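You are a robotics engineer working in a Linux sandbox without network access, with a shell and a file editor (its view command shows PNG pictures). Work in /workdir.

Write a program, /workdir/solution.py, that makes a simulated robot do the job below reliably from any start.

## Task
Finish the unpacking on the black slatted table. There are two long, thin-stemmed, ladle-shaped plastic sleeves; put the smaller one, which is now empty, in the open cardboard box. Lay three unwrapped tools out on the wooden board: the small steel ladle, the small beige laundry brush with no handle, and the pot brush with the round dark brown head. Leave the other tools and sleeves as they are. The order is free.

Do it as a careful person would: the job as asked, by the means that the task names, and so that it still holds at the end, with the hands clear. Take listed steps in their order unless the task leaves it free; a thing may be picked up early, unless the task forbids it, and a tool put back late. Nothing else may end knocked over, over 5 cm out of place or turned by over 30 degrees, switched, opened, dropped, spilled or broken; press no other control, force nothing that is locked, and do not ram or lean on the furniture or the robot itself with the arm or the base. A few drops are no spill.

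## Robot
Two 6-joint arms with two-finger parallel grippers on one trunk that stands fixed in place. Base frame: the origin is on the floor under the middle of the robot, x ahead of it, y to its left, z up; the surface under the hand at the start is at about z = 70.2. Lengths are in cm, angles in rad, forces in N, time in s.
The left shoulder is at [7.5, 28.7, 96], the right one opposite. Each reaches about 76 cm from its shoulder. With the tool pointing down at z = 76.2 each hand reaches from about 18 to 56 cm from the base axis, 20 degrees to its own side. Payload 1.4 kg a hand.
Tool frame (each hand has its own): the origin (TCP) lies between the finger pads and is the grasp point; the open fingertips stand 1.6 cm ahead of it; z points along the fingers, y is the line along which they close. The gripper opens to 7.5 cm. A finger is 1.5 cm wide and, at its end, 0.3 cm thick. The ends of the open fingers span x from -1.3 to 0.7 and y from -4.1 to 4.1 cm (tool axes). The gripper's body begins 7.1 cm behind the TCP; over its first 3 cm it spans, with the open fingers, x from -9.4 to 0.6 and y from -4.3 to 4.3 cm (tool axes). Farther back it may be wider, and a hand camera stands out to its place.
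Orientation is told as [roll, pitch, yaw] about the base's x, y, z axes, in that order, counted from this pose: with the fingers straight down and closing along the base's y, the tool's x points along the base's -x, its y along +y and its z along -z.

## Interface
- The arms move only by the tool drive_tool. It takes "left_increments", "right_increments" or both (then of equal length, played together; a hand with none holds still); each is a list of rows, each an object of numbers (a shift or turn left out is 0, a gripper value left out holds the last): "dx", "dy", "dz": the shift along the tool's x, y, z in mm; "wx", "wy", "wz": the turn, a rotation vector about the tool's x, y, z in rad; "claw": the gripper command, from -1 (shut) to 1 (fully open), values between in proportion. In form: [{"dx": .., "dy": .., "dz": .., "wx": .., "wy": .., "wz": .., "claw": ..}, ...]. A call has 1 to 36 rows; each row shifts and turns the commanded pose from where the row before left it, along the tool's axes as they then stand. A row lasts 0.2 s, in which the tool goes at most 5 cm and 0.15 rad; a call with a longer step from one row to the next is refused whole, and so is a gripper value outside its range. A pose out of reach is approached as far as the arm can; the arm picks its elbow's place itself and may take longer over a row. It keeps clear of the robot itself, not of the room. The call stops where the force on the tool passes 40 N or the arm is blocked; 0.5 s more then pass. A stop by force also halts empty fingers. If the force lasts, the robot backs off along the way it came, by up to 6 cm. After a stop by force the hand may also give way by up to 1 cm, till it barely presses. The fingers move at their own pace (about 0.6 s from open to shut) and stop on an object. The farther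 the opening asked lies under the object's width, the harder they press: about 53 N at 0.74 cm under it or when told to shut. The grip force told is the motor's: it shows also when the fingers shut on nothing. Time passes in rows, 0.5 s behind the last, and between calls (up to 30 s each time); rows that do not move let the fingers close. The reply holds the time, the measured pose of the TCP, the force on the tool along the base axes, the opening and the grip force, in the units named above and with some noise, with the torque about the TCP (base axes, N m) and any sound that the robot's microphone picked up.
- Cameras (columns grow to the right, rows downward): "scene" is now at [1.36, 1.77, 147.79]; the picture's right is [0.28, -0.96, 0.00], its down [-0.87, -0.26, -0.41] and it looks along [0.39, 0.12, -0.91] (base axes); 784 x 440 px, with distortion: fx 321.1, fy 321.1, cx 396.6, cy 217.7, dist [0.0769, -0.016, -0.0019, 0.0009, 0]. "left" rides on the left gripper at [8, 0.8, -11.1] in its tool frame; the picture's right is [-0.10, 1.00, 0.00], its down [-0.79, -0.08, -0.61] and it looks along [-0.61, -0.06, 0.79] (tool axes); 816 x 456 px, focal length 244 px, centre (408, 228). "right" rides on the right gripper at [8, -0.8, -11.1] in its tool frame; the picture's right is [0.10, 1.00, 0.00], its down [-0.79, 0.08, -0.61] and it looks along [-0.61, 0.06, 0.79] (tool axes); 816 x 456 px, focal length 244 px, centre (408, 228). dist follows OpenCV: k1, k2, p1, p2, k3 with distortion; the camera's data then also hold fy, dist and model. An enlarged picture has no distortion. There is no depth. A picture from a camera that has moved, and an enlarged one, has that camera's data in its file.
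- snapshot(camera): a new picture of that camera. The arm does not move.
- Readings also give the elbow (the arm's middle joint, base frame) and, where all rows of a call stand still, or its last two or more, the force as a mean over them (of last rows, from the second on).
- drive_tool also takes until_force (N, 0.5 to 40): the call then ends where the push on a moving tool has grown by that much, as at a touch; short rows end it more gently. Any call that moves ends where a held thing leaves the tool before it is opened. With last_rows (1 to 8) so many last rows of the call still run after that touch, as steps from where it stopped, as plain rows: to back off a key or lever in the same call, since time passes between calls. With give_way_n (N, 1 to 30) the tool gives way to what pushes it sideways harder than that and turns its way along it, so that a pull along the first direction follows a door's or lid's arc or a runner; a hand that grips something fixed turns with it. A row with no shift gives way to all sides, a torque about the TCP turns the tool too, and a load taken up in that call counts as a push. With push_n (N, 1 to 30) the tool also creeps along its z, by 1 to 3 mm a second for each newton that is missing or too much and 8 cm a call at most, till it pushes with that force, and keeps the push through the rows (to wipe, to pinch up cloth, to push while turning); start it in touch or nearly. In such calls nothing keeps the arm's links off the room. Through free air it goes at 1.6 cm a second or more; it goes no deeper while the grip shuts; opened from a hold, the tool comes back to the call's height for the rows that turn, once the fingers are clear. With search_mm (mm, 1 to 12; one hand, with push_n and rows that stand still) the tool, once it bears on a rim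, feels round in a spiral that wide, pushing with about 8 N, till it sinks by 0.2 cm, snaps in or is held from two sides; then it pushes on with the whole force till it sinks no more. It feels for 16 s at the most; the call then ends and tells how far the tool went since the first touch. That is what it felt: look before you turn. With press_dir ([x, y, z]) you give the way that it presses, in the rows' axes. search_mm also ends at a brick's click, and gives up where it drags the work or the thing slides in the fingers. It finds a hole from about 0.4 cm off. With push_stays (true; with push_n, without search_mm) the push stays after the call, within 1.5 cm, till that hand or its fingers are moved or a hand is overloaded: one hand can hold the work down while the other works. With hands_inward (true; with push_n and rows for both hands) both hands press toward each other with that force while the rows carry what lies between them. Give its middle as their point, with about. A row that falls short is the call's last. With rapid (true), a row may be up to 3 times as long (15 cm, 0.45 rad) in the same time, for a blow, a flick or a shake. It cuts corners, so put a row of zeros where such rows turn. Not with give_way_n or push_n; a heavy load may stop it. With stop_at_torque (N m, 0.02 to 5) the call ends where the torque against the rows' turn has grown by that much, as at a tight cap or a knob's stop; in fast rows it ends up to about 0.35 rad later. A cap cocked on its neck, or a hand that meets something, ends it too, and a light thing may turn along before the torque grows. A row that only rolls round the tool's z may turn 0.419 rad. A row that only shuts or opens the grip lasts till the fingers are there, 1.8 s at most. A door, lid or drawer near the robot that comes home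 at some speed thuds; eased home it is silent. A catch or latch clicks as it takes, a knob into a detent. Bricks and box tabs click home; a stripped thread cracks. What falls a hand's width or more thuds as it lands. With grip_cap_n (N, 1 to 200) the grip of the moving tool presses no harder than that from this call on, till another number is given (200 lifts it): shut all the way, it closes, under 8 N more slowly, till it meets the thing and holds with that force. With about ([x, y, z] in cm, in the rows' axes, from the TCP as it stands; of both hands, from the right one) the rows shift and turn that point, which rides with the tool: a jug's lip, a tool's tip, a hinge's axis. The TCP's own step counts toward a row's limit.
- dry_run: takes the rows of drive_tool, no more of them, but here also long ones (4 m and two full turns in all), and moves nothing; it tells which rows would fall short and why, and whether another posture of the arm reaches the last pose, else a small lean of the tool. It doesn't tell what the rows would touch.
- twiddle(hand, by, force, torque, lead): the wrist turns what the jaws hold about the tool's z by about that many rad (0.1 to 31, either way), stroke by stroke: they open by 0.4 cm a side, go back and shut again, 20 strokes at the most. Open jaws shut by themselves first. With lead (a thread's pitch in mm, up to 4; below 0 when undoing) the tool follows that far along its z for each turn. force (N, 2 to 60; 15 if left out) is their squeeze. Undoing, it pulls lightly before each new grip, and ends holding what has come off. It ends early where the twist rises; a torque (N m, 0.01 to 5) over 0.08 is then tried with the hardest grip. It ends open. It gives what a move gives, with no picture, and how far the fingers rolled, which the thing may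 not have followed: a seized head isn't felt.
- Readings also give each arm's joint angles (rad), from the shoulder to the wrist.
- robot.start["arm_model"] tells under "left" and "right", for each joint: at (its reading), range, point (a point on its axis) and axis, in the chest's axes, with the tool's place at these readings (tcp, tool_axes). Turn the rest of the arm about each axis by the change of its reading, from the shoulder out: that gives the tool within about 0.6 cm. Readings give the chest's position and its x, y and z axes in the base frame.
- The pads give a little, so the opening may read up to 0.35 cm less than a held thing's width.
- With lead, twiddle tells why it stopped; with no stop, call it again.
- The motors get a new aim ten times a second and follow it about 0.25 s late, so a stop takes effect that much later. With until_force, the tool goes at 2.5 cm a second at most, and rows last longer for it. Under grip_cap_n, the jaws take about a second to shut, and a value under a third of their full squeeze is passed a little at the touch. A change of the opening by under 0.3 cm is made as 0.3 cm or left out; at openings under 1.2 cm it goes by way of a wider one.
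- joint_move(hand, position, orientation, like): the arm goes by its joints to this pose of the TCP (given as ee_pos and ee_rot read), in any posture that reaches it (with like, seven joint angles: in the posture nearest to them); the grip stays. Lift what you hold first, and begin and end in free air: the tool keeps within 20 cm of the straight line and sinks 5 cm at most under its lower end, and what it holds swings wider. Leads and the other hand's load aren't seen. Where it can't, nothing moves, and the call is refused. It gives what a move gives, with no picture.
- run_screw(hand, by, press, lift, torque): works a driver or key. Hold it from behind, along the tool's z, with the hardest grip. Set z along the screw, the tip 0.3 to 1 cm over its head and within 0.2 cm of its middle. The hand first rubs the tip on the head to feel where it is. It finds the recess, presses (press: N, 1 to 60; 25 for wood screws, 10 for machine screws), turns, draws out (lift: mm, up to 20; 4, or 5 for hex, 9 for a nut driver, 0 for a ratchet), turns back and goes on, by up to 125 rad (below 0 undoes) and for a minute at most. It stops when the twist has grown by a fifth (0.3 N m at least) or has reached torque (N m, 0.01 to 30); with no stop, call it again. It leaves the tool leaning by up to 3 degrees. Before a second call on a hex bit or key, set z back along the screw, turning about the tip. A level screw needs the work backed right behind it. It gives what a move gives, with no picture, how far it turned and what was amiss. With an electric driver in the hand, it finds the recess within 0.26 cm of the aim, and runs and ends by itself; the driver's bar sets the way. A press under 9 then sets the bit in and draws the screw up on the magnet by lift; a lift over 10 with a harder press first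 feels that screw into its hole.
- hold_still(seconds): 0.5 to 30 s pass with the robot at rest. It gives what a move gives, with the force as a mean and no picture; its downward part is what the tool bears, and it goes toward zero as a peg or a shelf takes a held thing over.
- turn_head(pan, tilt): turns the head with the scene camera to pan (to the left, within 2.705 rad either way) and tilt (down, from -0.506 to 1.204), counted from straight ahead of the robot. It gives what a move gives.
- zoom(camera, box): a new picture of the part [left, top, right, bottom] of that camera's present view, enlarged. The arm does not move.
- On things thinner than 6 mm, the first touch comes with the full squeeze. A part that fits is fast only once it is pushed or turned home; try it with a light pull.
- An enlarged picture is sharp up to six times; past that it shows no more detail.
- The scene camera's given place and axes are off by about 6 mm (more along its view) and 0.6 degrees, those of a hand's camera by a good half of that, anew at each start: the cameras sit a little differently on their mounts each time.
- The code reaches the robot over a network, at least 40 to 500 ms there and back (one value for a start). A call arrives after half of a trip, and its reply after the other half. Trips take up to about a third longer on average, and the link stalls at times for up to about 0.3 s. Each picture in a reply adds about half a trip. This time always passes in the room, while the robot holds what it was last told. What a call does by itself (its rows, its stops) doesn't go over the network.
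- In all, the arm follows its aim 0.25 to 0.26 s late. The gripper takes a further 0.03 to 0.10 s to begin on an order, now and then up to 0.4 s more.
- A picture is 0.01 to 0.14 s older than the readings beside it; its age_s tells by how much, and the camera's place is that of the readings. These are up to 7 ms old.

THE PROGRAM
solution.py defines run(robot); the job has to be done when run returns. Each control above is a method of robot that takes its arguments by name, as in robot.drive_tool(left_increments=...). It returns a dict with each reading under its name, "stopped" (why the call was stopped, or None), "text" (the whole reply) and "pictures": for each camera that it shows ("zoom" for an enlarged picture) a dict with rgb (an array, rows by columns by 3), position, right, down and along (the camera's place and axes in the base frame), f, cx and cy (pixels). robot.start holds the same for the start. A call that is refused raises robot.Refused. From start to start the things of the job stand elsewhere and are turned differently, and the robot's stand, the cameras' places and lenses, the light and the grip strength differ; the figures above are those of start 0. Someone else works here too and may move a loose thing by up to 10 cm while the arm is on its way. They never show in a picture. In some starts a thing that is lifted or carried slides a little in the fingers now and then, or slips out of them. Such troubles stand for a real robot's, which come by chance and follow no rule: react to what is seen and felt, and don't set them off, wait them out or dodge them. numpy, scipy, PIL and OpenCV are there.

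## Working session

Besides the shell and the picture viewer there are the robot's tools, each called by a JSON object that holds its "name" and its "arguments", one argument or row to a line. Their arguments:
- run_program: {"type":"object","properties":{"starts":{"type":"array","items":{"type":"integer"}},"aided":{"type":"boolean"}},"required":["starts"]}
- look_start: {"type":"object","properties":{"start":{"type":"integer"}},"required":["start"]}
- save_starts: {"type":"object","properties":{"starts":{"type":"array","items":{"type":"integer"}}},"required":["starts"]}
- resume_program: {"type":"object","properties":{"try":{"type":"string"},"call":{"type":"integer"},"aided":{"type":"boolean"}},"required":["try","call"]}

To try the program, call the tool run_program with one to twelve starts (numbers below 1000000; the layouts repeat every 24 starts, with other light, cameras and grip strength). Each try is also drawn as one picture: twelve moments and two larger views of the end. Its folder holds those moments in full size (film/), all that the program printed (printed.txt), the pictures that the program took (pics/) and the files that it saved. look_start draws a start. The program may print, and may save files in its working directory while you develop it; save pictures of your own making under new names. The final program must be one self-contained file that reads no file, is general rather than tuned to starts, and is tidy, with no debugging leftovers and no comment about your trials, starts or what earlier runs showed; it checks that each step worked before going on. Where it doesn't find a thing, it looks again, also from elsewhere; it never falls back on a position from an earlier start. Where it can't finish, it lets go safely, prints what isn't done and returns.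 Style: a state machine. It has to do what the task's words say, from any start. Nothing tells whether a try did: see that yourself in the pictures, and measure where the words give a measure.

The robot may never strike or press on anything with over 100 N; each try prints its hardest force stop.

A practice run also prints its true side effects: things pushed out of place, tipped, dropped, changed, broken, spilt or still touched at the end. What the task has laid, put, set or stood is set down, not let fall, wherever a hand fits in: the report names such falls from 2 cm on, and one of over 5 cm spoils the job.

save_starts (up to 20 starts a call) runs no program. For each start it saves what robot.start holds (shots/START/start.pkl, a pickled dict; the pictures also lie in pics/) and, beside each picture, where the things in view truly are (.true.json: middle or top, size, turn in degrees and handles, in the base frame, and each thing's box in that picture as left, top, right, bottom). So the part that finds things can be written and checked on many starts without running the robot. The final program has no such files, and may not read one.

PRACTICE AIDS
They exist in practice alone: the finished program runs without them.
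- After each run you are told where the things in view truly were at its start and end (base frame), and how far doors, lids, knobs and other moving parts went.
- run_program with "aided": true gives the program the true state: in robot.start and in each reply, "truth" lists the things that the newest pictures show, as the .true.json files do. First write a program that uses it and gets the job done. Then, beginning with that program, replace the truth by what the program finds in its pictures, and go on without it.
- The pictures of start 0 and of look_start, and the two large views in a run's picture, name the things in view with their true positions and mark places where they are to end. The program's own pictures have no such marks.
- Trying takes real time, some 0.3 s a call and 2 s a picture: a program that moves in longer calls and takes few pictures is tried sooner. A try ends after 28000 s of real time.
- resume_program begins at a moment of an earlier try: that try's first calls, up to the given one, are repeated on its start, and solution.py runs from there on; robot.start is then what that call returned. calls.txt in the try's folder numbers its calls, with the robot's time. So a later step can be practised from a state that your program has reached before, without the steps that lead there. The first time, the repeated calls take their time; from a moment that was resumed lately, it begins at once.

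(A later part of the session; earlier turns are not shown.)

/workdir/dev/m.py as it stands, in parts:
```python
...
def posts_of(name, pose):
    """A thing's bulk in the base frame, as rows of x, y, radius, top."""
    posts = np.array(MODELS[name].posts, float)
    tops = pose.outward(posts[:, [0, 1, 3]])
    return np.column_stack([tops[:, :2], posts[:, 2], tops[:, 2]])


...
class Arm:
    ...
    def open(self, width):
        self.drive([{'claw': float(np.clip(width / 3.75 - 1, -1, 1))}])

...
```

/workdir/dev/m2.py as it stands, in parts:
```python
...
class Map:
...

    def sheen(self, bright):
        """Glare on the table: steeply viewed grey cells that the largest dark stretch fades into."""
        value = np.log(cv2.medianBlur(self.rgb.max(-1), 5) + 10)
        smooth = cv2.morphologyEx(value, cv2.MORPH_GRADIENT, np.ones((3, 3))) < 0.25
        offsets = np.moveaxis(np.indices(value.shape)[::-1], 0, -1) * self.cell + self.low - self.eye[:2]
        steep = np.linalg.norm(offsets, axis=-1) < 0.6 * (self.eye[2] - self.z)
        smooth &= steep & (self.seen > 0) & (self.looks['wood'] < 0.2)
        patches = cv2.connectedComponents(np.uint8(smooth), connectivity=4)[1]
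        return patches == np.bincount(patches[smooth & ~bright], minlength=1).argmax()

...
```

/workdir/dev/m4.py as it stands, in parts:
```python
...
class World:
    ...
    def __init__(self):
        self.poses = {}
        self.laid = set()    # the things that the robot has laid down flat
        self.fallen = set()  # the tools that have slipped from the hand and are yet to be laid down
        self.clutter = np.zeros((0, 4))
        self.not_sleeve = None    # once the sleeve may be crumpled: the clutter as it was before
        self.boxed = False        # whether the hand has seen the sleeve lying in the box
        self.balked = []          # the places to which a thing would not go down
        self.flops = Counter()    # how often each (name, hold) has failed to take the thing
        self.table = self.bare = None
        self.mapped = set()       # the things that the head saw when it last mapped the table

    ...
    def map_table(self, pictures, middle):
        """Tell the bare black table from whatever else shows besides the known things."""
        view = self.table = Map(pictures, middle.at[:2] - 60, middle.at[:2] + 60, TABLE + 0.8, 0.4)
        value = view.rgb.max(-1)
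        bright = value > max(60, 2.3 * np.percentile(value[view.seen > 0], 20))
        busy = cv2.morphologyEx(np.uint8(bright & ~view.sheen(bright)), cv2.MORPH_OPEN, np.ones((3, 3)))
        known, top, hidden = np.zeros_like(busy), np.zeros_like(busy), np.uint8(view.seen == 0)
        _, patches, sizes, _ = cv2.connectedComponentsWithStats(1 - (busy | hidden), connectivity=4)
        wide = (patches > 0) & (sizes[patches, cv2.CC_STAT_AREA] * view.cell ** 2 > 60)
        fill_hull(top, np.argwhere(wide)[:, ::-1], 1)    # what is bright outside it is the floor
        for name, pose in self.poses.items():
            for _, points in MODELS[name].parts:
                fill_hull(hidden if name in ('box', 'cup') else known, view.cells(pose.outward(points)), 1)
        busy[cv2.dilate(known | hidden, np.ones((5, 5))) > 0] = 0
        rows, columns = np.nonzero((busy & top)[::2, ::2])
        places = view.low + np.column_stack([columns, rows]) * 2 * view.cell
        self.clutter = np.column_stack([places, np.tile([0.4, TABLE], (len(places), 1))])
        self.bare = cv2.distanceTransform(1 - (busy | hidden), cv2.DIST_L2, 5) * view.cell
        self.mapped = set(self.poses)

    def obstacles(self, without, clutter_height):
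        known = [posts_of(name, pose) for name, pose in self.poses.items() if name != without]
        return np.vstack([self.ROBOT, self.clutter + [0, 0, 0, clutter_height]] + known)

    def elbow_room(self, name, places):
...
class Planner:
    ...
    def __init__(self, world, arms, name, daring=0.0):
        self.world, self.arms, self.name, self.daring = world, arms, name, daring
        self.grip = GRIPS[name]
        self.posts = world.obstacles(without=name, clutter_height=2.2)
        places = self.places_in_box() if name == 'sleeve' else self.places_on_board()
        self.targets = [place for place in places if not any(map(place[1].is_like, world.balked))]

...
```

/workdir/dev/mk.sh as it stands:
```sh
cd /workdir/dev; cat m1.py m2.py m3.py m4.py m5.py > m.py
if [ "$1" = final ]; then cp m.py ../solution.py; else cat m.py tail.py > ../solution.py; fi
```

```bash
cd /workdir/dev && cat m5.py; cat t43.py; cat t44.py
```

```text
# ------------------------------------------------------------------ the state machine

class Job:
    """Each state is a method that does one step, checks it and returns the next state."""

    ORDER = ('laundry brush', 'ladle', 'sleeve', 'pot brush')
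    TRIES = 8          # moves begun for any one thing
    TROUBLES = 25      # interruptions in all
    SCOUTS = 4         # searches for any one thing

    def __init__(self, robot):
        self.robot = robot
        self.arms = [Arm(robot, 'left'), Arm(robot, 'right')]
        self.head = Head(robot)
        self.world = World()
        self.tries, self.scouted = Counter(), Counter()
        self.misses = Counter()    # how often the fingers have closed above each thing
        self.pinch = 0.19          # the finger gap that just holds the sleeve
        self.troubles = 0
        self.plan = None
        self.seen = None    # the pose of the thing that is being taken, as the hand sees it
        self.load = None    # while a thing is held: (name, its pose as taken, the hand's frame then)
        self.swing = 0.0    # how far it has swung down in the fingers since
        self.balks = 0      # how often it would not go down where it was brought
        self.middle = None

    def run(self):
        state = self.begin
        while state:
            try:
                state = state()
            except (Interrupted, self.robot.Refused) as trouble:
                print('Interrupted in %s: %s' % (state.__name__, trouble))
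                self.troubles += 1
                if self.troubles > self.TROUBLES + 3:
                    state = self.report
                else:
                    state = self.recover if self.troubles < self.TROUBLES else self.finish

    @property
    def arm(self):
        return self.plan.hold.arm

    def travel(self, arm, frame):
        arm.follow(route(self.world, arm, frame, self.load))

    def park(self, but=None):
        """Swing the arms out of the way and out of the head's sight."""
        for arm in self.arms:
            swing = arm.side * max(1.2, arm.side * self.head.pan + 0.85)
            home = arm.forward(arm.stance(swing))
            if arm is not but and np.linalg.norm(arm.aim[0] - home[0]) > 1:
                self.travel(arm, arm.real(home))
                if arm.adrift:
                    arm.stand(swing)

    # -- getting to know the place

    def begin(self):
        for arm in self.arms:
            if arm.read[0][2] < 96:
                arm.stand(arm.nearest(arm.read)[0])
        return self.orient

    def orient(self):
        """Turn the head until the board and the box are found, then face the work."""
        poses = self.world.poses
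        for pan in (0.0, -0.7, 0.7, -1.4, 1.4):
            self.head.face(pan)
            self.park()
            view = [self.head.corrected(self.head.raw_overview())]
            for name, (distance, reach) in product(('board', 'box'), ((55, 55), (85, 35))):
                if name not in poses:
                    self.world.find(view, name, Pose(*distance * level(pan)[:2], 0), reach)
            if 'board' in poses and 'box' in poses:
                self.head.face(np.arctan2(*(poses['board'].at + poses['box'].at)[1::-1]))
                self.middle = Pose(*52 * level(self.head.pan)[:2], 0)
                return self.calibrate
        return self.finish

    def calibrate(self):
        """Show the board or the box to each hand and both to the head, and bring the views to agree."""
        poses, shots = self.world.poses, []
        for arm in self.arms:
            to_board, to_box = (np.linalg.norm(poses[name].at - arm.shoulder) for name in ('board', 'box'))
            name = 'board' if to_board < to_box + 12 else 'box'
            pose, size = poses[name], BOARD if name == 'board' else BOX
            offset = (pose.at - arm.shoulder)[:2]
            heading, distance = np.arctan2(*offset[::-1]), np.linalg.norm(offset)
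            if distance > 75:
                continue
            depth = abs(level(heading - pose.yaw)[:2]) @ size[:2]
            lean = 0.7 * ramp(distance, 45, 70)
            above = pose.at + (size[2] + 12) * UP - (depth - 7) * level(heading)
            arm.open(5.0)
            self.travel(arm, (above, tool_axes(heading, lean)))
            picture = arm.raw_picture()
            arm.mount = -midway_of_fingers(picture, arm.read, arm.opening)
            shots.append((arm, name, picture, arm.read, refine([picture], name, refine([picture], name, pose)[1])[1]))
            self.park()
        before = dict(poses)
        self.head.raw_overview()
        for name in ('board', 'box'):
            picture = self.head.raw_close_up(poses[name].at + 4 * UP)
            seen = self.world.find([self.head.corrected(p) for p in (self.head.wide, picture)], name)
            if not seen or seen.distance(before[name]) > 2:
                raise Interrupted('the %s has moved' % name)
            shots.append((self.head, name, picture, None, seen))
        poses.update(calibrate(self.head, self.arms, {name: poses[name] for name in ('board', 'box')}, shots))
        return self.survey

    def survey(self):
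        """With the arms out of the way, find everything anew."""
        self.park()
        pictures = self.head.pictures()
        for name in MODELS:
            lenience = 0.05 if self.scouted[name] else 0.0
            if not self.world.find(pictures, name, self.middle, 55, lenience) and name in GRIPS:
                self.world.poses.pop(name, None)
        self.world.map_table(pictures, self.middle)
        return self.choose

    def scout(self):
        """Look for what the head can't see with the hand cameras, from all round."""
        missing = [name for name in self.ORDER if name not in self.world.poses]
        self.scouted.update(missing)
        for arm in sorted(self.arms, key=lambda arm: -arm.side * self.head.pan):
            arm.open(7.5)
            for swing, tucked in product((1.2, 0.4, -0.3, -0.9), (False, True)):
                self.travel(arm, arm.forward(arm.stance(arm.side * swing, tucked)))
                picture, below = arm.picture(), Pose(*arm.frame[0][:2], 0)
                if [name for name in missing if self.world.find([picture], name, below, 30)]:
                    return self.choose
            self.park()
        return self.survey

    # -- deciding

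    def choose(self):
        todo = [name for name in self.ORDER if not self.world.in_place(name)]
        if 'laundry brush' in todo and self.may_try('laundry brush') and self.world.poses['laundry brush'].roll:
            return self.tip_over
        if any(self.adopt_plan(name, daring) for daring in (0.0, 0.3) for name in todo):
            return self.approach
        lost = any(name not in self.world.poses and self.scouted[name] < self.SCOUTS for name in todo)
        return self.scout if lost else self.finish

    def may_try(self, name):
        return name in self.world.poses and self.tries[name] < self.TRIES

    def adopt_plan(self, name, daring=0.0):
        ready = self.may_try(name) and not self.world.poses[name].roll
        plan = ready and Planner(self.world, self.arms, name, daring).plan()
        if plan:
            self.plan = plan
            self.tries[name] += 1
        return plan

    def replan(self):
        """Find a place for what the hand holds: its goal if that can be reached, else bare table."""
        name, pose, _ = self.load
        self.tries[name] += 1
        if self.tries[name] > self.TRIES + 2:
            return self.finish
        holds = [(1, 0, self.plan.hold)]
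        planners = (Planner(self.world, self.arms, name, daring) for daring in (0.0, 0.3))
        plans = (not self.swing and planner.pair_up(pose, holds, planner.targets) or planner.relay(pose, holds)
                 for planner in planners)
        self.plan = next(filter(None, plans), self.plan._replace(target=pose))
        return self.carry

    # -- moving one thing

    def pick_frame(self, height=0.0):
        plan = self.plan
        return moved(hold_frame(plan.name, self.seen, plan.hold, plan.drag), height * UP)

    def put_frame(self, height=0.0):
        _, pose, frame = self.load
        return moved(ride(frame, pose, self.plan.target), height * UP)

    def approach(self):
        self.seen = self.world.poses[self.plan.name]
        self.park(but=self.arm)
        self.arm.open(7.5)
        self.travel(self.arm, self.pick_frame(6.0))
        return self.align

    def look_closely(self):
        """Find the thing in the hand's picture; the brushes are bulky enough to show their height too."""
        name, picture = self.plan.name, self.arm.picture()
        resting = self.world.poses[name]
        may_be_raised = name in self.world.fallen and not self.misses[name] and not self.world.lies_free(name)
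        height_is_known = not may_be_raised and (name in self.world.laid or self.plan.hold.lean < 0.3)
        play = 0.04 if name == 'pot brush' and height_is_known else 0.8
        seen = name in GUISES and fit_in_space(picture, name, self.seen, play)
        if not seen:
            seen = resting = self.world.find([picture], name, lenience=0.12)
            if seen and name == 'laundry brush' and not seen.roll:    # too round from here to tell its turn
                seen = seen._replace(yaw=self.seen.yaw)
                seen = fit_in_space(picture, name, seen, play) or seen
            elif seen and name == 'pot brush':
                seen = fit_in_space(picture, name, seen, play)
        if not seen:
            raise Interrupted('the hand does not see the %s' % name)
        end_on = name == 'pot brush' and height_is_known and self.plan.hold.lean > 0.6
        if end_on and seen.distance(self.seen) < 4:    # its distance shows poorly from here
            x, y, _ = seen.outward([-0.7 * self.seen.inward(seen.at)[0], 0, 0])
            seen = seen._replace(x=x, y=y)
        self.seen = seen
        self.world.poses[name] = seen._replace(z=resting.z, pitch=resting.pitch)

    def align(self):
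        """Come down over the thing in steps, looking at it from the hand each time."""
        name, planned = self.plan.name, self.seen
        camera_height = (self.pick_frame()[1] @ CAMERA)[2]
        lowest = 3.4 if name in GUISES else max(3.4, 7 - camera_height)
        for step, height in enumerate((6.0, lowest, lowest, lowest)):
            expected = self.seen
            self.arm.settle(self.pick_frame(height), tries=3 if step else 1)
            self.look_closely()
            found = self.world.poses[name]
            if found.roll:
                return self.tip_over
            if found.distance(planned) > 4 or abs(wrap(found.yaw - planned.yaw)) > 0.4 or found.z != planned.z:
                return self.approach if self.adopt_plan(name) else self.survey
            if self.arm.ease(self.pick_frame()) < -0.25 and self.adopt_plan(name):
                return self.approach
            if step and self.seen.distance(expected) < 0.6:
                break
        self.arm.settle(self.pick_frame(3.4))
        return self.drag if self.plan.drag else self.grasp

    def grasp(self):
        name, arm, grip = self.plan.name, self.arm, GRIPS[self.plan.name]
        propped = self.world.poses[name].pitch
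        goal = self.pick_frame(0.0 if propped else -0.4 * min(self.misses[name], 2))
        arm.open(grip.opening)
        arm.settle(goal, tries=5, within=0.25)
        off = arm.frame[0] - goal[0]
        if off[2] > 1.1:
            raise Interrupted('the fingers did not get down round the %s' % name)
        if off[2] < -0.5 and propped:
            raise Interrupted('the fingers went down to what lies under the %s' % name)
        arm.relax()
        self.close_fingers()
        self.square_up()
        sideways = goal[1][:, 1]
        taken = self.seen._replace(z=self.world.poses[name].z)
        self.load = name, taken, moved(goal, off - (off @ sideways) * sideways)
        arm.top_pace = LADEN_PACE
        return self.try_lift if name == 'sleeve' else self.carry

    def close_fingers(self):
        name, arm, grip = self.plan.name, self.arm, GRIPS[self.plan.name]
        if grip.force:
            arm.shut(grip.force)
        else:
            self.world.expect_crumpled_sleeve()
            arm.pinch(self.pinch)
        empty = arm.opening < grip.widths[0] or arm.squeeze < 0.45
        self.misses[name] += empty
        if empty and not grip.force:
            self.pinch = max(0.16, self.pinch - 0.015)
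        if empty or arm.opening > grip.widths[1]:
            raise Interrupted('the fingers closed to %.1f cm on the %s' % (arm.opening, name))

    def try_lift(self):
        """Lift a little, to feel that the sleeve comes along freely."""
        self.arm.nudge(5 * UP)
        held_back = self.arm.frame[0][2] - self.load[2][0][2] < 2.0
        return self.retake if held_back and self.may_try('sleeve') else self.carry

    def square_up(self):
        """Note that the closing fingers have turned the thing square to them."""
        hold, gripped = squared(self.plan.hold), [self.plan.hold.place, 0, 0]
        turned = self.seen._replace(yaw=self.seen.yaw + self.plan.hold.heading - hold.heading)
        x, y, _ = turned.at + self.seen.outward(gripped) - turned.outward(gripped)
        self.seen, self.plan = turned._replace(x=x, y=y), self.plan._replace(hold=hold)

    def drag(self):
        """Press lightly on the brush or hook it, and draw it over the table."""
        (_, name, hold, target, drag), arm = self.plan, self.arm
        start, end = self.pick_frame(), list(drag_frames(name, self.seen, target, hold, drag))[-1]
        arm.open(drag.opening)
        if drag.beyond:
            arm.settle(start, tries=4, within=0.25)
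            arm.relax()
        else:
            arm.press_on(start)
        shift = (end[0] - start[0]) * [1, 1, 0]
        arm.nudge(shift * (1 + 1.0 / np.linalg.norm(shift)), start[1] @ turn_between(start[1], end[1]))
        arm.nudge(5 * UP - 0.7 * shift / np.linalg.norm(shift))
        self.world.poses[name] = target
        self.world.laid.add(name)
        return self.survey

    def tip_over(self):
        """Push the laundry brush flat where it has landed on its edge."""
        name = 'laundry brush'
        self.tries[name] += 1
        stroke = Planner(self.world, self.arms, name, 0.3).stroke(self.world.poses[name])
        if not stroke:
            return self.choose
        _, arm, start, end = stroke
        self.park(but=arm)
        arm.open(STROKE_OPENING)
        self.travel(arm, moved(start, 3 * UP))
        arm.settle(start)
        arm.nudge(end[0] - start[0])
        arm.nudge(4 * UP)
        return self.survey

    def holding(self):
        low, high = GRIPS[self.load[0]].widths
        return self.arm.squeeze > 0.25 and 0.7 * low < self.arm.opening < high + 0.5

    def retake(self):
        """Put back what resists being lifted and close the fingers on it anew, the sleeve more lightly."""
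        self.tries[self.plan.name] += 1
        if self.plan.name == 'sleeve':
            self.pinch += 0.02
        self.arm.settle(self.pick_frame(), tries=2, within=0.3)
        self.load, self.arm.top_pace = None, FREE_PACE
        return self.grasp

    def carry(self):
        name = self.plan.name
        hover = self.put_frame(18.0 if name == 'pot brush' or self.plan.target.z == BOX_FLOOR else 5.0)
        self.travel(self.arm, hover)
        if not self.holding():
            raise Interrupted('the %s is no longer in the hand' % name)
        if self.swing:
            return self.lay_down
        if name == 'pot brush' and self.has_swung() or self.destination_moved():
            return self.replan
        return self.set_down

    def has_swung(self):
        """Look whether the pot brush hangs head down in the fingers; if so, note how it is held now."""
        (name, pose, taken), now, hold = self.load, self.arm.frame, self.plan.hold
        picture = reposed(self.arm.picture(), now[0], taken[1] @ now[1].T, taken[0] - now[0])
        self.swing, place = swing_of_pot_brush(picture, pose, hold.place)
        self.load = name, pose, moved(taken, (place - hold.place) * pose.axes[:, 0])
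        self.plan = self.plan._replace(hold=hold._replace(place=place))
        return self.swing > 0

    def destination_moved(self):
        """Look whether the board or box under the target is still where it was."""
        if self.plan.target.z not in (BOX_FLOOR, BOARD_TOP):
            return False
        picture = self.head.corrected(self.head.raw_overview())
        self.arm.blot_out(picture)
        return self.world.has_moved([picture], 'box' if self.plan.name == 'sleeve' else 'board')

    def lay_down(self):
        """Stand the hanging brush on its head, then draw the handle back and down till it lies flat."""
        arm, target, (position, axes) = self.arm, self.plan.target, self.put_frame()
        rim, across = target.outward([7.6, 0, 0.9]), level(target.yaw - np.pi / 2)
        righting = np.clip(self.swing - 1.2, 0, 0.6)
        frames = [(rim + turn(share * (righting - self.swing) * across) @ (position - rim) - 0.7 * share * UP,
                   turn(share * righting * across) @ axes) for share in np.linspace(1, 0, 16)]
        self.travel(arm, moved(frames[0], 3 * UP))
        arm.follow([arm.nearest(arm.reckoned(frame)) for frame in frames], FINE_PACE)
        self.swing = 0.0
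        return self.set_down

    def set_down(self):
        name, arm = self.plan.name, self.arm
        if self.plan.target.z == BOX_FLOOR:
            above = arm.frame[0][2] - self.put_frame()[0][2]
            arm.settle(self.put_frame(np.clip(above, 2.0, 15.0)), tries=1, within=0.5)
        arm.settle(self.put_frame(2.0), tries=2, within=0.3)
        arm.settle(self.put_frame(0.6 if name == 'sleeve' else -0.3), tries=4, within=0.3)
        arm.relax()
        if self.destination_moved():
            return self.replan
        if arm.frame[0][2] > self.put_frame()[0][2] + (2.5 if name == 'sleeve' else 1.7):
            self.balks += 1
            self.world.balked.append(self.plan.target)
            raise Interrupted('the %s does not come down to its place' % name)
        self.let_go()
        self.world.poses[name] = self.plan.target
        self.world.laid.add(name)
        self.world.fallen.discard(name)
        return self.look_in_box if self.plan.target.z == BOX_FLOOR else self.survey

    def look_in_box(self):
        """See from above that the sleeve stayed behind, since the box's wall may hide it from the head."""
        self.arm.follow(self.arm.line(self.arm.aim, 16 * UP))
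        self.world.boxed = shows_in_box([self.arm.picture()], self.world.poses['box'])
        return self.survey

    def let_go(self):
        self.load, self.swing, self.balks, self.arm.top_pace = None, 0.0, 0, FREE_PACE
        self.arm.open(max(GRIPS[self.plan.name].release, self.arm.opening))
        self.arm.nudge(4 * UP)

    # -- trouble and the end

    def recover(self):
        for arm in self.arms:
            if arm.cramped:
                arm.nudge(1.5 * level(0))
        if self.middle is None:
            return self.begin
        if self.world.table is None:
            self.park()
            return self.calibrate
        if self.load:
            self.arm.note(self.robot.hold_still(seconds=1.0))
            if self.holding():
                return self.go_on
            self.world.fallen |= {self.plan.name} & set(TOOLS)
        elif self.plan:
            self.world.flops[self.plan.name, self.plan.hold] += 1
        if self.plan:
            self.let_go()
        return self.survey

    def go_on(self):
        """Carry on after a stop with the thing still in the hand; more slowly if it met with force."""
        name, arm = self.plan.name, self.arm
        jammed, arm.jammed = arm.jammed, False
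        if jammed:
            arm.top_pace = max(CREEP_PACE, arm.top_pace / 5)
        barely_lifted = np.linalg.norm(arm.frame[0] - self.load[2][0]) < 6
        if barely_lifted and self.tries[name] < self.TRIES and (jammed or name != 'sleeve'):
            return self.retake
        if self.balks > 1:
            self.put_back()
            return self.survey
        if name == 'sleeve' and not self.balks and np.hypot(*(arm.frame[0] - self.put_frame()[0])[:2]) < 5:
            return self.set_down
        arm.nudge(2 * UP)
        return self.replan

    def put_back(self):
        self.plan = self.plan._replace(target=self.load[1])
        self.travel(self.arm, self.put_frame(0.3))
        self.let_go()

    def finish(self):
        """Put back what is still held and take the hands away."""
        if self.load:
            self.put_back()
        self.park()
        return self.report

    def report(self):
        ready = 'board' in self.world.poses and 'box' in self.world.poses
        left = [name for name in self.ORDER if not (ready and self.world.in_place(name))]
        print('Not done: %s.' % ', '.join(left) if left else 'Done: the sleeve is in the box, the tools on the board.')


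def run(robot):
    Job(robot).run()
from fv import *
import time
class R: start=pickle.load(open('../shots/0/start.pkl','rb'))
arms=[Arm(R,'left'),Arm(R,'right')]
a=arms[1]; a.shift=np.array([-.09,.26,-.44]); a.twist=np.radians([-.3,3.4,-1.9])
P,pic=recs('076_start193')
def world(k):
    r=P[k]; ps=[pic(p) for p in r['pics']]; w=World(); w.poses={n:Pose(*p) for n,p in r['poses'].items()}
    if r['found']: w.poses[r['name']]=Pose(*r['found'])
    a=ps[0]['along']; w.map_table(ps,Pose(*52*level(np.arctan2(a[1],a[0]))[:2],0)); return w
def show(p): return p and '%.2f %s %s -> %s %s'%(p.merit,p.hold.arm.hand,np.round(p.hold[1:],2),np.round(p.target[:4],1),'DRAG' if p.drag else '')
name='ladle'
for k in (25,60):
    w=world(k); pose=w.poses[name]
    for d in (0,.3):
        pl=Planner(w,arms,name,d); H=pl.holds(pose); print(k,d,len(H),len(pl.targets),show(pl.plan()))
    for skew in (0,.25):
        for lean in np.radians([46,50,54,58]):
            h=Hold(a,2.2,np.pi+skew,lean); fr=hold_frame(name,pose,h)
            print(skew,round(np.degrees(lean)),'ease %.2f room %.2f own %.2f spare %.1f'%(a.ease(fr),room(hand_pucks(fr,4.5),pl.posts),room(hand_pucks(fr,0)[-2:],posts_of(name,pose)),a.inverse(a.reckoned(fr))[1]))
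im=np.uint8(255*(np.clip(w.table.rgb,0,255)/255)**.7); im=cv2.resize(im,None,fx=4,fy=4)
for x,y,*_ in w.clutter: cv2.circle(im,tuple(np.round((np.array([x,y])-w.table.low)/.1).astype(int).tolist()),2,(255,0,0),-1)
cv2.imwrite('/workdir/pics/a.png',np.ascontiguousarray(im.transpose(1,0,2)[::-1,::-1,::-1][0:900,200:1200]))
from fv import *
import os
from multiprocessing import Pool
cv2.setNumThreads(1)
old=Map.sheen
def new(self,bright):
    value = np.log(cv2.medianBlur(self.rgb.max(-1), 5) + 10)
    smooth = cv2.morphologyEx(value, cv2.MORPH_GRADIENT, np.ones((3, 3))) < 0.25
    offsets = np.moveaxis(np.indices(value.shape)[::-1], 0, -1) * self.cell + self.low - self.eye[:2]
    steep = np.linalg.norm(offsets, axis=-1) < 0.6 * (self.eye[2] - self.z)
    smooth &= (steep | (self.rgb.max(-1)<110)) & (self.seen > 0) & (self.looks['wood'] < 0.2)
    patches = cv2.connectedComponents(np.uint8(smooth), connectivity=4)[1]
    return patches == np.bincount(patches[smooth & ~bright], minlength=1).argmax()
def go(run):
    try: P,pic=recs(run)
    except Exception: return None
    ks=[k for k,r in enumerate(P) if r['name']=='pot brush' and len(r['pics'])==5]
    if not ks: return None
    r=P[ks[0]]; ps=[pic(p) for p in r['pics']]; w=World(); w.poses={n:Pose(*p) for n,p in r['poses'].items()}
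    if r['found']: w.poses[r['name']]=Pose(*r['found'])
    a=ps[0]['along']; C=[]
    for f in (old,new):
        Map.sheen=f; w.map_table(ps,Pose(*52*level(np.arctan2(a[1],a[0]))[:2],0)); C.append({tuple(np.round(c[:2],2)) for c in w.clutter})
    im=np.uint8(255*(np.clip(w.table.rgb,0,255)/255)**.7); im=cv2.resize(im,None,fx=2,fy=2)
    for S,col in ((C[0]&C[1],(255,0,0)),(C[0]-C[1],(0,255,0)),(C[1]-C[0],(0,0,255))):
        for x,y in S: cv2.circle(im,tuple(np.round((np.array([x,y])-w.table.low)/.2).astype(int).tolist()),1,col,-1)
    return run,len(C[0]-C[1]),len(C[1]-C[0]),np.ascontiguousarray(im.transpose(1,0,2)[::-1,::-1,::-1][50:500,60:560])
if __name__=='__main__':
    runs=[os.path.basename(os.path.dirname(f)) for f in sorted(glob.glob('/workdir/runs/0[5-7]*/finds.pkl'))]
    runs=list({r.split('_')[1]:r for r in runs}.values())
    with Pool(2) as p: O=[o for o in p.map(go,runs) if o]
    O.sort(key=lambda o:-o[1]-o[2]); print([o[:3] for o in O]); pickle.dump(O,open('/tmp/O.pkl','wb'))
    ims=[cv2.putText(o[3],o[0],(5,20),0,.6,(0,255,255),2) for o in O[:9]]
    cv2.imwrite('/workdir/pics/a.png',np.vstack([np.hstack(ims[i:i+3]) for i in (0,3,6)]))
```

```bash
cd /workdir/dev && cat ed.py && for i in 1 2 3 4 5; do cp m$i.py bak76_m$i.py; done && cat > e26.py <<'EOF'
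def sub(f,a,b):
    s=open(f).read(); assert s.count(a)==1,(f,a,s.count(a)); open(f,'w').write(s.replace(a,b))
sub('m2.py','''    def sheen(self, bright):
        """Glare on the table: steeply viewed grey cells that the largest dark stretch fades into."""''',
'''    def sheen(self, bright, dim):
        """Glare on the table: grey cells, steeply viewed or dim, that the largest dark stretch fades into."""''')
sub('m2.py',"smooth &= steep & (self.seen > 0)","smooth &= (steep | dim) & (self.seen > 0)")
sub('m4.py','''        busy = cv2.morphologyEx(np.uint8(bright & ~view.sheen(bright)), cv2.MORPH_OPEN, np.ones((3, 3)))
''','''        busy, solid = (cv2.morphologyEx(np.uint8(bright & ~view.sheen(bright, dim)), cv2.MORPH_OPEN, np.ones((3, 3)))
                       for dim in (False, value < 110))
''')
sub('m4.py','''        self.bare = cv2.distanceTransform(1 - (busy | hidden)''','''        self.solid = solid[::2, ::2][rows, columns] > 0
        self.bare = cv2.distanceTransform(1 - (busy | hidden)''')
sub('m4.py','''        self.clutter = np.zeros((0, 4))
''','''        self.clutter = np.zeros((0, 4))
        self.solid = np.zeros(0, bool)    # which of the clutter can't be mere glare
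''')
sub('m4.py','''    def obstacles(self, without, clutter_height):
        known = [posts_of(name, pose) for name, pose in self.poses.items() if name != without]
        return np.vstack([self.ROBOT, self.clutter + [0, 0, 0, clutter_height]] + known)
''','''    def obstacles(self, without, clutter_height, only_solid=False):
        known = [posts_of(name, pose) for name, pose in self.poses.items() if name != without]
        clutter = self.clutter[self.solid] if only_solid else self.clutter
        return np.vstack([self.ROBOT, clutter + [0, 0, 0, clutter_height]] + known)
''')
sub('m4.py',"world.obstacles(without=name, clutter_height=2.2)","world.obstacles(without=name, clutter_height=2.2, only_solid=daring > 0)")
EOF
python e26.py && sh mk.sh && python t43.py; cat fv.py | head -40; cat ends.py
```

```text
def sub(f,a,b,n=1):
    s=open(f).read(); assert s.count(a)>=1,(f,a); open(f,'w').write(s.replace(a,b,n))
25 0 0 80 None
25 0.3 9 80 0.64 right [2.2  3.14 0.94] -> [ 73.7 -34.9   3.   72.4] 
0 46 ease -0.27 room 0.86 own 1.03 spare -0.5
0 50 ease 0.28 room 0.83 own 0.87 spare 0.6
0 54 ease 0.77 room 0.23 own 0.23 spare 1.5
0 58 ease 1.00 room -0.40 own -0.40 spare 2.4
0.25 46 ease 0.15 room 0.73 own 1.13 spare 0.3
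0.25 50 ease 0.73 room 0.70 own 0.87 spare 1.5
0.25 54 ease 1.00 room 0.23 own 0.23 spare 2.5
0.25 58 ease 1.00 room -0.40 own -0.40 spare 3.4
60 0 0 80 None
60 0.3 9 80 0.64 right [2.2  3.14 0.94] -> [ 73.3 -35.8   2.9  72.4] 
0 46 ease -0.27 room 1.17 own 1.03 spare -0.5
0 50 ease 0.28 room 0.87 own 0.87 spare 0.6
0 54 ease 0.77 room 0.23 own 0.23 spare 1.5
0 58 ease 1.00 room -0.40 own -0.40 spare 2.4
0.25 46 ease 0.15 room 0.81 own 1.13 spare 0.3
0.25 50 ease 0.73 room 0.80 own 0.87 spare 1.5
0.25 54 ease 1.00 room 0.23 own 0.23 spare 2.5
0.25 58 ease 1.00 room -0.40 own -0.40 spare 3.4
import sys,pickle,glob,cv2,numpy as np
from util import sheet
from m import *
N={'board':'wooden board','box':'dispatch carton','sleeve':'sauce ladle sleeve','ladle':'sauce ladle','laundry brush':'laundry brush','pot brush':'coir pot brush','cup':'paper cup'}
def recs(run):
    P,I=pickle.load(open(glob.glob('/workdir/runs/%s*/finds.pkl'%run)[0],'rb'))
    def pic(p):
        if 'rgb' not in p: p['rgb']=cv2.imdecode(I[p['id']][0],1); p['clear']=cv2.imdecode(I[p['id']][1],0); p['grain']=speckle(p['rgb']); p.setdefault('sway',.04 if p['position'][2]<135 else .005)
        return p
    return P,pic
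def draw(p,name,pose,im=None,col=(0,255,0),s=1):
    im=cv2.resize(p['rgb'],None,fx=s,fy=s,interpolation=cv2.INTER_CUBIC) if im is None else im
    for _,pts in MODELS[name].parts:
        q=(project(p,Pose(*pose).outward(pts))+.5)*s-.5; q=q[(abs(q)<5000).all(1)]
        if len(q)>2: cv2.polylines(im,[cv2.convexHull(np.round(q).astype(np.int32))],True,col,1)
    return im
if __name__=='__main__':
    ims=[]
    for a in sys.argv[1:]:
        if '_' in a: P,pic=recs(a); continue
        r=P[int(a)]; pose=r['found'] or r['last']; name=r['name']
        if r['pics'][0]['position'][2]<135:
            p=pic(r['pics'][0]); im=np.uint8(255*(p['rgb']/255)**.7)
            if r['last']: draw(p,name,r['last'],im,(255,0,0))
            if r['found']: draw(p,name,r['found'],im)
            cs,_=cv2.findContours(255-p['clear'],0,2); cv2.drawContours(im,cs,-1,(0,200,255),1); im=im[:400,158:658].copy()
        else:
            ps=[pic(p) for p in r['pics']]; c=Pose(*pose); h=20 if name in('box','board') else 15
            v=Map(ps,c.at[:2]-[h*1.25,h],c.at[:2]+[h*1.25,h],c.z+1.5,h/200); im=np.uint8(255*(np.clip(v.rgb,0,255)/255)**.7)
            for ps_,col in((r['last'],(255,0,0)),(r['found'],(0,255,0))):
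                if ps_:
                    for _,pts in MODELS[name].parts: cv2.polylines(im,[cv2.convexHull(np.round(v.cells(Pose(*ps_).outward(pts))).astype(np.int32))],True,col,1)
        cv2.putText(im,a,(2,16),0,.6,(255,255,0)); ims.append(im)
    sheet(ims,'a',min(3,len(ims)))
# end state of each start of a run, from the last survey's zooms: ends.py runprefix
import sys,glob,json,cv2,numpy as np
from util import sheet
from m import *
ims=[]
for d in sorted(sum((glob.glob('/workdir/runs/%s*'%a) for a in sys.argv[1:]),[]),key=lambda d:(d.split('/')[-1][:3],int(d.split('start')[1]))):
    fs=sorted(glob.glob(d+'/pics/*_zoom.png'))[-4:]; ps=[]
    for f in [sorted(glob.glob(d+'/pics/*_scene.png'))[-1]]+fs:
        p={k:np.array(v) if isinstance(v,list) else v for k,v in json.load(open(f[:-3]+'json')).items()}
        p['rgb']=cv2.imread(f)[:,:,::-1].copy(); p['clear']=np.full(p['rgb'].shape[:2],255,np.uint8); p['cast']=np.ones(3,np.float32); p['grain']=speckle(p['rgb']); ps.append(p)
    far=abs(np.arctan2(*ps[0]['along'][1::-1]))>.5
    v=Map(ps,np.array([5,-100]) if far else np.array([18,-52]),np.array([100,0]) if far else np.array([88,48]),TABLE+2,.2)
    im=np.uint8(255*(np.clip(v.rgb,0,255)/255)**.7); im=cv2.resize(np.ascontiguousarray(im.transpose(1,0,2)[::-1,::-1]),(500,350),interpolation=cv2.INTER_AREA)
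    cv2.putText(im,d.split('start')[1],(4,24),0,.8,(255,255,0),2); ims.append(im)
sheet(ims,'a',3)
```

```bash
cd /workdir/dev && sh mk.sh final && cp ../solution.py final77.py && cd .. && python -c "import solution; print('ok')" && (python -m pyflakes solution.py 2>&1 | head); grep -n "open(\|pickle\|truth\|print(" solution.py | grep -v "arm.open\|def open"; awk 'length>120' solution.py; wc -l solution.py
```

```text
ok
python3.13: No module named pyflakes
1315:                print('Interrupted in %s: %s' % (state.__name__, trouble))
1735:        print('Not done: %s.' % ', '.join(left) if left else 'Done: the sleeve is in the box, the tools on the board.')
1739 solution.py
```

{"name": "run_program", "arguments": {
  "starts": [146,147,148,149,150,151,152,153,154,155,156,217]
}}

```text
start 146: the program ran to its end; ended at 398 s after 216 calls; force stops 0; side effects: none; picture: runs/077_start146/film.png
truly, at the start (base frame, cm): sauce ladle sleeve middle [54.9, -3.5, 70.9]; dispatch carton middle [29.7, 16.8, 76.7], turned -90.0 degrees; sauce ladle middle [29.5, -14.2, 70.8], turned 180.0 degrees; wooden board middle [35.0, -28.0, 71.3], turned 0.0 degrees; laundry brush middle [57.7, -28.2, 71.4], turned -120.0 degrees; coir pot brush middle [72.7, 27.1, 74.6], turned 16.0 degrees; paper cup middle [50.5, -40.0, 75.8], turned -90.0 degrees
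truly, at the end (base frame, cm): sauce ladle sleeve middle [31.2, 18.5, 71.7]; dispatch carton middle [29.7, 16.8, 76.7], turned -90.0 degrees; sauce ladle middle [34.3, -22.4, 73.0], turned -173.0 degrees; wooden board middle [35.0, -28.0, 71.3], turned 0.0 degrees; laundry brush middle [32.7, -28.0, 73.6], turned 149.0 degrees; coir pot brush middle [38.0, -32.4, 74.0], turned 14.0 degrees
Interrupted in carry: stopped in row 5 (right hand): the held thing left the tool; the commanded pose is now the measured one
Done: the sleeve is in the box, the tools on the board.

start 147: the program ran to its end; ended at 341 s after 173 calls; force stops 0; side effects: none; picture: runs/077_start147/film.png
truly, at the start (base frame, cm): sauce ladle sleeve middle [54.9, -8.5, 70.9]; dispatch carton middle [31.6, 15.2, 76.7], turned -78.0 degrees; sauce ladle middle [23.5, -15.7, 70.6], turned -8.0 degrees; wooden board middle [35.0, -33.0, 71.3], turned 0.0 degrees; laundry brush middle [66.5, -25.4, 71.4], turned -26.0 degrees; coir pot brush middle [72.7, 22.1, 74.6], turned 16.0 degrees; paper cup middle [50.5, -45.0, 75.8], turned -90.0 degrees
truly, at the end (base frame, cm): sauce ladle sleeve middle [32.2, 16.6, 71.7]; dispatch carton middle [31.6, 15.2, 76.7], turned -78.0 degrees; sauce ladle middle [35.8, -27.2, 73.0], turned -6.0 degrees; wooden board middle [35.0, -33.0, 71.3], turned 0.0 degrees; laundry brush middle [27.3, -32.4, 73.6], turned -71.0 degrees; coir pot brush middle [35.6, -36.9, 74.0], turned 14.0 degrees; paper cup middle [50.5, -45.0, 75.8], turned -90.0 degrees
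Done: the sleeve is in the box, the tools on the board.

start 148: the program ran to its end; ended at 411 s after 218 calls; force stops 0; side effects: none; picture: runs/077_start148/film.png
truly, at the start (base frame, cm): sauce ladle sleeve middle [59.9, -3.5, 70.9]; dispatch carton middle [37.3, 12.5, 76.7], turned -178.0 degrees; sauce ladle middle [29.0, -10.5, 70.6], turned -16.0 degrees; wooden board middle [40.0, -28.0, 71.3], turned 0.0 degrees; laundry brush middle [66.4, -22.5, 71.4], turned -175.0 degrees; coir pot brush middle [77.7, 27.1, 74.6], turned 16.0 degrees
truly, at the end (base frame, cm): sauce ladle sleeve middle [38.2, 13.4, 71.7]; dispatch carton middle [37.3, 12.5, 76.7], turned -178.0 degrees; sauce ladle middle [39.5, -27.5, 73.0], turned 36.0 degrees; wooden board middle [40.0, -28.0, 71.3], turned 0.0 degrees; laundry brush middle [33.4, -25.0, 73.6], turned 141.0 degrees; coir pot brush middle [42.7, -32.0, 74.0], turned 18.0 degrees
Interrupted in grasp: the fingers closed to 0.2 cm on the sleeve
Interrupted in grasp: the fingers closed to 0.2 cm on the sleeve
Done: the sleeve is in the box, the tools on the board.

start 149: the program ran to its end; ended at 304 s after 140 calls; force stops 0; side effects: none; picture: runs/077_start149/film.png
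truly, at the start (base frame, cm): sauce ladle sleeve middle [59.9, -3.5, 70.9]; dispatch carton middle [38.2, 21.4, 76.7], turned 79.0 degrees; sauce ladle middle [33.1, -9.5, 70.8], turned 19.0 degrees; wooden board middle [40.0, -28.0, 71.3], turned 0.0 degrees; laundry brush middle [67.9, -30.1, 71.4], turned -179.0 degrees; coir pot brush middle [77.7, 27.1, 74.6], turned 16.0 degrees; paper cup middle [55.5, -40.0, 75.8], turned -90.0 degrees
truly, at the end (base frame, cm): sauce ladle sleeve middle [38.3, 20.2, 71.9]; dispatch carton middle [38.2, 21.4, 76.7], turned 79.0 degrees; sauce ladle middle [41.7, -22.8, 73.0], turned -8.0 degrees; wooden board middle [40.0, -28.0, 71.3], turned 0.0 degrees; laundry brush middle [32.6, -31.0, 73.6], turned 144.0 degrees; coir pot brush middle [40.1, -27.5, 74.0], turned -29.0 degrees
Done: the sleeve is in the box, the tools on the board.

start 150: the program ran to its end; ended at 335 s after 185 calls; force stops 0; side effects: none; picture: runs/077_start150/film.png
truly, at the start (base frame, cm): sauce ladle sleeve middle [54.9, -8.5, 70.9]; dispatch carton middle [38.6, 17.6, 76.7], turned 88.0 degrees; sauce ladle middle [23.8, -9.9, 70.6], turned 20.0 degrees; wooden board middle [35.0, -33.0, 71.3], turned 0.0 degrees; laundry brush middle [60.6, -35.8, 71.4], turned -75.0 degrees; coir pot brush middle [72.7, 22.1, 74.6], turned 16.0 degrees; paper cup middle [50.5, -45.0, 75.8], turned -90.0 degrees
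truly, at the end (base frame, cm): sauce ladle sleeve middle [38.5, 16.5, 71.8]; dispatch carton middle [38.6, 17.6, 76.7], turned 88.0 degrees; sauce ladle middle [35.3, -27.9, 73.0], turned -6.0 degrees; wooden board middle [35.0, -33.0, 71.3], turned 0.0 degrees; laundry brush middle [26.9, -33.2, 73.6], turned -83.0 degrees; coir pot brush middle [35.4, -37.2, 74.0], turned 15.0 degrees; paper cup middle [50.5, -45.0, 75.8], turned -90.0 degrees
Done: the sleeve is in the box, the tools on the board.

start 151: the program ran to its end; ended at 308 s after 173 calls; force stops 0; side effects: none; picture: runs/077_start151/film.png
truly, at the start (base frame, cm): sauce ladle sleeve middle [54.9, -8.5, 70.9]; dispatch carton middle [31.8, 14.6, 76.7], turned -95.0 degrees; sauce ladle middle [24.1, -12.3, 70.6], turned -3.0 degrees; wooden board middle [35.0, -33.0, 71.3], turned 0.0 degrees; laundry brush middle [60.6, -35.8, 71.4], turned -68.0 degrees; coir pot brush middle [72.7, 22.1, 74.6], turned 16.0 degrees; paper cup middle [50.5, -45.0, 75.8], turned -90.0 degrees
truly, at the end (base frame, cm): sauce ladle sleeve middle [32.7, 14.9, 71.8]; dispatch carton middle [31.8, 14.6, 76.7], turned -95.0 degrees; sauce ladle middle [37.3, -27.8, 73.0], turned -7.0 degrees; wooden board middle [35.0, -33.0, 71.3], turned 0.0 degrees; laundry brush middle [27.2, -32.5, 73.6], turned -75.0 degrees; coir pot brush middle [36.0, -37.0, 74.0], turned 13.0 degrees; paper cup middle [50.5, -45.0, 75.8], turned -90.0 degrees
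Done: the sleeve is in the box, the tools on the board.

start 152: the program ran to its end; ended at 357 s after 197 calls; force stops 0; side effects: none; picture: runs/077_start152/film.png
truly, at the start (base frame, cm): sauce ladle sleeve middle [59.9, -3.5, 70.9]; dispatch carton middle [35.1, 22.7, 76.7], turned -85.0 degrees; sauce ladle middle [28.7, -12.9, 70.6], turned -22.0 degrees; wooden board middle [40.0, -28.0, 71.3], turned 0.0 degrees; laundry brush middle [71.9, -30.7, 71.4], turned 102.0 degrees; coir pot brush middle [77.7, 27.1, 74.6], turned 16.0 degrees; paper cup middle [55.5, -40.0, 75.8], turned -90.0 degrees
truly, at the end (base frame, cm): sauce ladle sleeve middle [34.6, 22.7, 71.9]; dispatch carton middle [35.1, 22.7, 76.7], turned -85.0 degrees; sauce ladle middle [41.7, -22.9, 73.0], turned -7.0 degrees; wooden board middle [40.0, -28.0, 71.3], turned 0.0 degrees; laundry brush middle [33.3, -28.0, 73.6], turned -16.0 degrees; coir pot brush middle [41.1, -32.3, 74.0], turned 14.0 degrees
Done: the sleeve is in the box, the tools on the board.

start 153: the program ran to its end; ended at 409 s after 190 calls; force stops 1, the hardest at 40 N; side effects: none; picture: runs/077_start153/film.png
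truly, at the start (base frame, cm): sauce ladle sleeve middle [54.9, 1.5, 70.9]; dispatch carton middle [28.2, 16.5, 76.7], turned -95.0 degrees; sauce ladle middle [35.5, -8.4, 70.8], turned 171.0 degrees; wooden board middle [35.0, -23.0, 71.3], turned 0.0 degrees; laundry brush middle [56.4, -15.2, 71.4], turned 170.0 degrees; coir pot brush middle [72.7, 32.1, 74.6], turned 16.0 degrees; paper cup middle [50.5, -35.0, 75.8], turned -90.0 degrees
truly, at the end (base frame, cm): sauce ladle sleeve middle [29.0, 17.6, 71.8]; dispatch carton middle [28.2, 16.5, 76.7], turned -95.0 degrees; sauce ladle middle [34.2, -27.3, 73.0], turned 174.0 degrees; wooden board middle [35.0, -23.0, 71.3], turned 0.0 degrees; laundry brush middle [33.7, -21.9, 73.6], turned 168.0 degrees; coir pot brush middle [38.7, -18.0, 74.0], turned -14.0 degrees
Interrupted in carry: stopped in row 17 (left hand): the force on the tool passed its limit at 40 N (the readings are from after the stop); the commanded pose is now the measured one
Done: the sleeve is in the box, the tools on the board.

start 154: the program ran to its end; ended at 354 s after 180 calls; force stops 0; side effects: none; picture: runs/077_start154/film.png
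truly, at the start (base frame, cm): sauce ladle sleeve middle [54.9, 1.5, 70.9]; dispatch carton middle [26.9, 21.6, 76.7], turned 90.0 degrees; sauce ladle middle [27.4, -7.2, 70.8], turned -23.0 degrees; wooden board middle [35.0, -23.0, 71.3], turned 0.0 degrees; laundry brush middle [58.9, -17.7, 71.4], turned -113.0 degrees; coir pot brush middle [72.7, 32.1, 74.6], turned 16.0 degrees; paper cup middle [50.5, -35.0, 75.8], turned -90.0 degrees; burnt milk pan middle [57.0, -60.0, 75.1], turned -80.0 degrees; oil dish middle [63.5, -36.5, 72.5], turned -90.0 degrees
truly, at the end (base frame, cm): sauce ladle sleeve middle [26.7, 21.8, 71.8]; dispatch carton middle [26.9, 21.6, 76.7], turned 90.0 degrees; sauce ladle middle [36.7, -17.6, 73.0], turned -5.0 degrees; wooden board middle [35.0, -23.0, 71.3], turned 0.0 degrees; laundry brush middle [30.2, -22.7, 73.6], turned 154.0 degrees; coir pot brush middle [39.2, -27.0, 74.0], turned 13.0 degrees
Interrupted in carry: stopped in row 8 (left hand): the held thing left the tool; the commanded pose is now the measured one
Done: the sleeve is in the box, the tools on the board.

start 155: the program ran to its end; ended at 380 s after 210 calls; force stops 0; side effects: none; picture: runs/077_start155/film.png
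truly, at the start (base frame, cm): sauce ladle sleeve middle [59.9, -3.5, 70.9]; dispatch carton middle [32.2, 18.0, 76.7], turned 80.0 degrees; sauce ladle middle [28.8, -11.6, 70.6], turned -13.0 degrees; wooden board middle [40.0, -28.0, 71.3], turned 0.0 degrees; laundry brush middle [63.9, -19.6, 71.4], turned 174.0 degrees; paper cup middle [55.5, -40.0, 75.8], turned -90.0 degrees
truly, at the end (base frame, cm): sauce ladle sleeve middle [32.0, 20.5, 71.9]; dispatch carton middle [32.2, 18.0, 76.7], turned 80.0 degrees; sauce ladle middle [38.5, -27.6, 73.0], turned 37.0 degrees; wooden board middle [40.0, -28.0, 71.3], turned 0.0 degrees; laundry brush middle [33.0, -24.4, 73.6], turned 138.0 degrees; coir pot brush middle [42.7, -32.0, 74.0], turned 16.0 degrees
Interrupted in carry: stopped in row 14 (right hand): the held thing left the tool; the commanded pose is now the measured one
Done: the sleeve is in the box, the tools on the board.

start 156: the program ran to its end; ended at 435 s after 195 calls; force stops 0; side effects: none; picture: runs/077_start156/film.png
truly, at the start (base frame, cm): sauce ladle sleeve middle [54.9, -8.5, 70.9]; dispatch carton middle [26.9, 15.4, 76.7], turned -90.0 degrees; sauce ladle middle [31.5, -12.8, 70.8], turned -174.0 degrees; wooden board middle [35.0, -33.0, 71.3], turned 0.0 degrees; laundry brush middle [64.7, -28.0, 71.4], turned 41.0 degrees; coir pot brush middle [72.7, 22.1, 74.6], turned 16.0 degrees; paper cup middle [50.5, -45.0, 75.8], turned -90.0 degrees; flat brush sleeve middle [62.8, -15.0, 71.0]; oil dish middle [63.5, -46.5, 72.5], turned -90.0 degrees; red-handled pot brush middle [70.6, 20.1, 71.6], turned 21.0 degrees; nylon pot brush middle [69.8, 14.8, 73.9], turned 4.0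 degrees; skimmer middle [74.2, 12.2, 71.3], turned 15.0 degrees; sisal pot brush middle [70.8, 13.4, 71.9], turned 9.0 degrees; laundry brush sleeve middle [72.3, -8.9, 71.8]; burnt milk pan middle [57.0, -70.0, 75.1], turned -80.0 degrees
truly, at the end (base frame, cm): sauce ladle sleeve middle [27.7, 17.3, 71.7]; dispatch carton middle [26.9, 15.4, 76.7], turned -90.0 degrees; sauce ladle middle [34.6, -38.1, 73.0], turned 174.0 degrees; wooden board middle [35.0, -33.0, 71.3], turned 0.0 degrees; laundry brush middle [32.8, -32.6, 73.6], turned -28.0 degrees; coir pot brush middle [38.7, -28.2, 74.0], turned -12.0 degrees; paper cup middle [50.5, -45.0, 75.8], turned -90.0 degrees
Interrupted in carry: stopped in row 6 (right hand): the held thing left the tool; the commanded pose is now the measured one
Done: the sleeve is in the box, the tools on the board.

start 217: the program ran to its end; ended at 580 s after 257 calls; force stops 0; side effects: none; picture: runs/077_start217/film.png
truly, at the start (base frame, cm): sauce ladle sleeve middle [45.0, -40.1, 70.9]; dispatch carton middle [48.7, -76.2, 76.7], turned -128.0 degrees; sauce ladle middle [71.6, -58.3, 70.5], turned 134.0 degrees; wooden board middle [76.4, -36.8, 71.3], turned 135.0 degrees; laundry brush middle [47.9, -20.4, 71.4], turned -36.0 degrees; coir pot brush middle [10.8, -49.1, 74.6], turned 151.0 degrees; nylon pot brush middle [17.9, -46.0, 73.9], turned 139.0 degrees; laundry brush sleeve middle [33.0, -27.5, 71.8]; laundry brush middle [32.6, -27.2, 71.4], turned 137.0 degrees; ladle sleeve middle [26.4, -30.2, 71.1]; skimmer middle [16.7, -41.0, 71.3], turned 150.0 degrees; sisal pot brush middle [18.2, -44.2, 71.9], turned 144.0 degrees; wok turner middle [17.7, -36.0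, 71.1], turned 145.0 degrees; flat brush middle [43.8, -29.6, 71.5], turned 124.0 degrees; flat brush sleeve middle [44.0, -29.9, 71.0]; flat brush middle [43.9, -29.9, 70.6], turned 123.0 degrees
truly, at the end (base frame, cm): sauce ladle sleeve middle [50.9, -75.2, 71.8]; dispatch carton middle [48.5, -76.0, 76.7], turned -129.0 degrees; sauce ladle middle [74.2, -35.2, 73.0], turned 166.0 degrees; wooden board middle [76.4, -36.8, 71.3], turned 135.0 degrees; laundry brush middle [71.6, -29.6, 73.6], turned -23.0 degrees; coir pot brush middle [74.8, -41.1, 74.0], turned -22.0 degrees; red-handled pot brush middle [13.5, -49.1, 71.6], turned 155.0 degrees; nylon pot brush middle [17.9, -46.0, 73.9], turned 139.0 degrees; sisal pot brush middle [18.2, -44.2, 71.9], turned 144.0 degrees; skimmer middle [16.7, -41.0, 71.3], turned 150.0 degrees; wok turner middle [17.7, -36.0, 71.1], turned 145.0 degrees
Interrupted in carry: stopped in row 10 (right hand): the held thing left the tool; the commanded pose is now the measured one
Done: the sleeve is in the box, the tools on the board.
```

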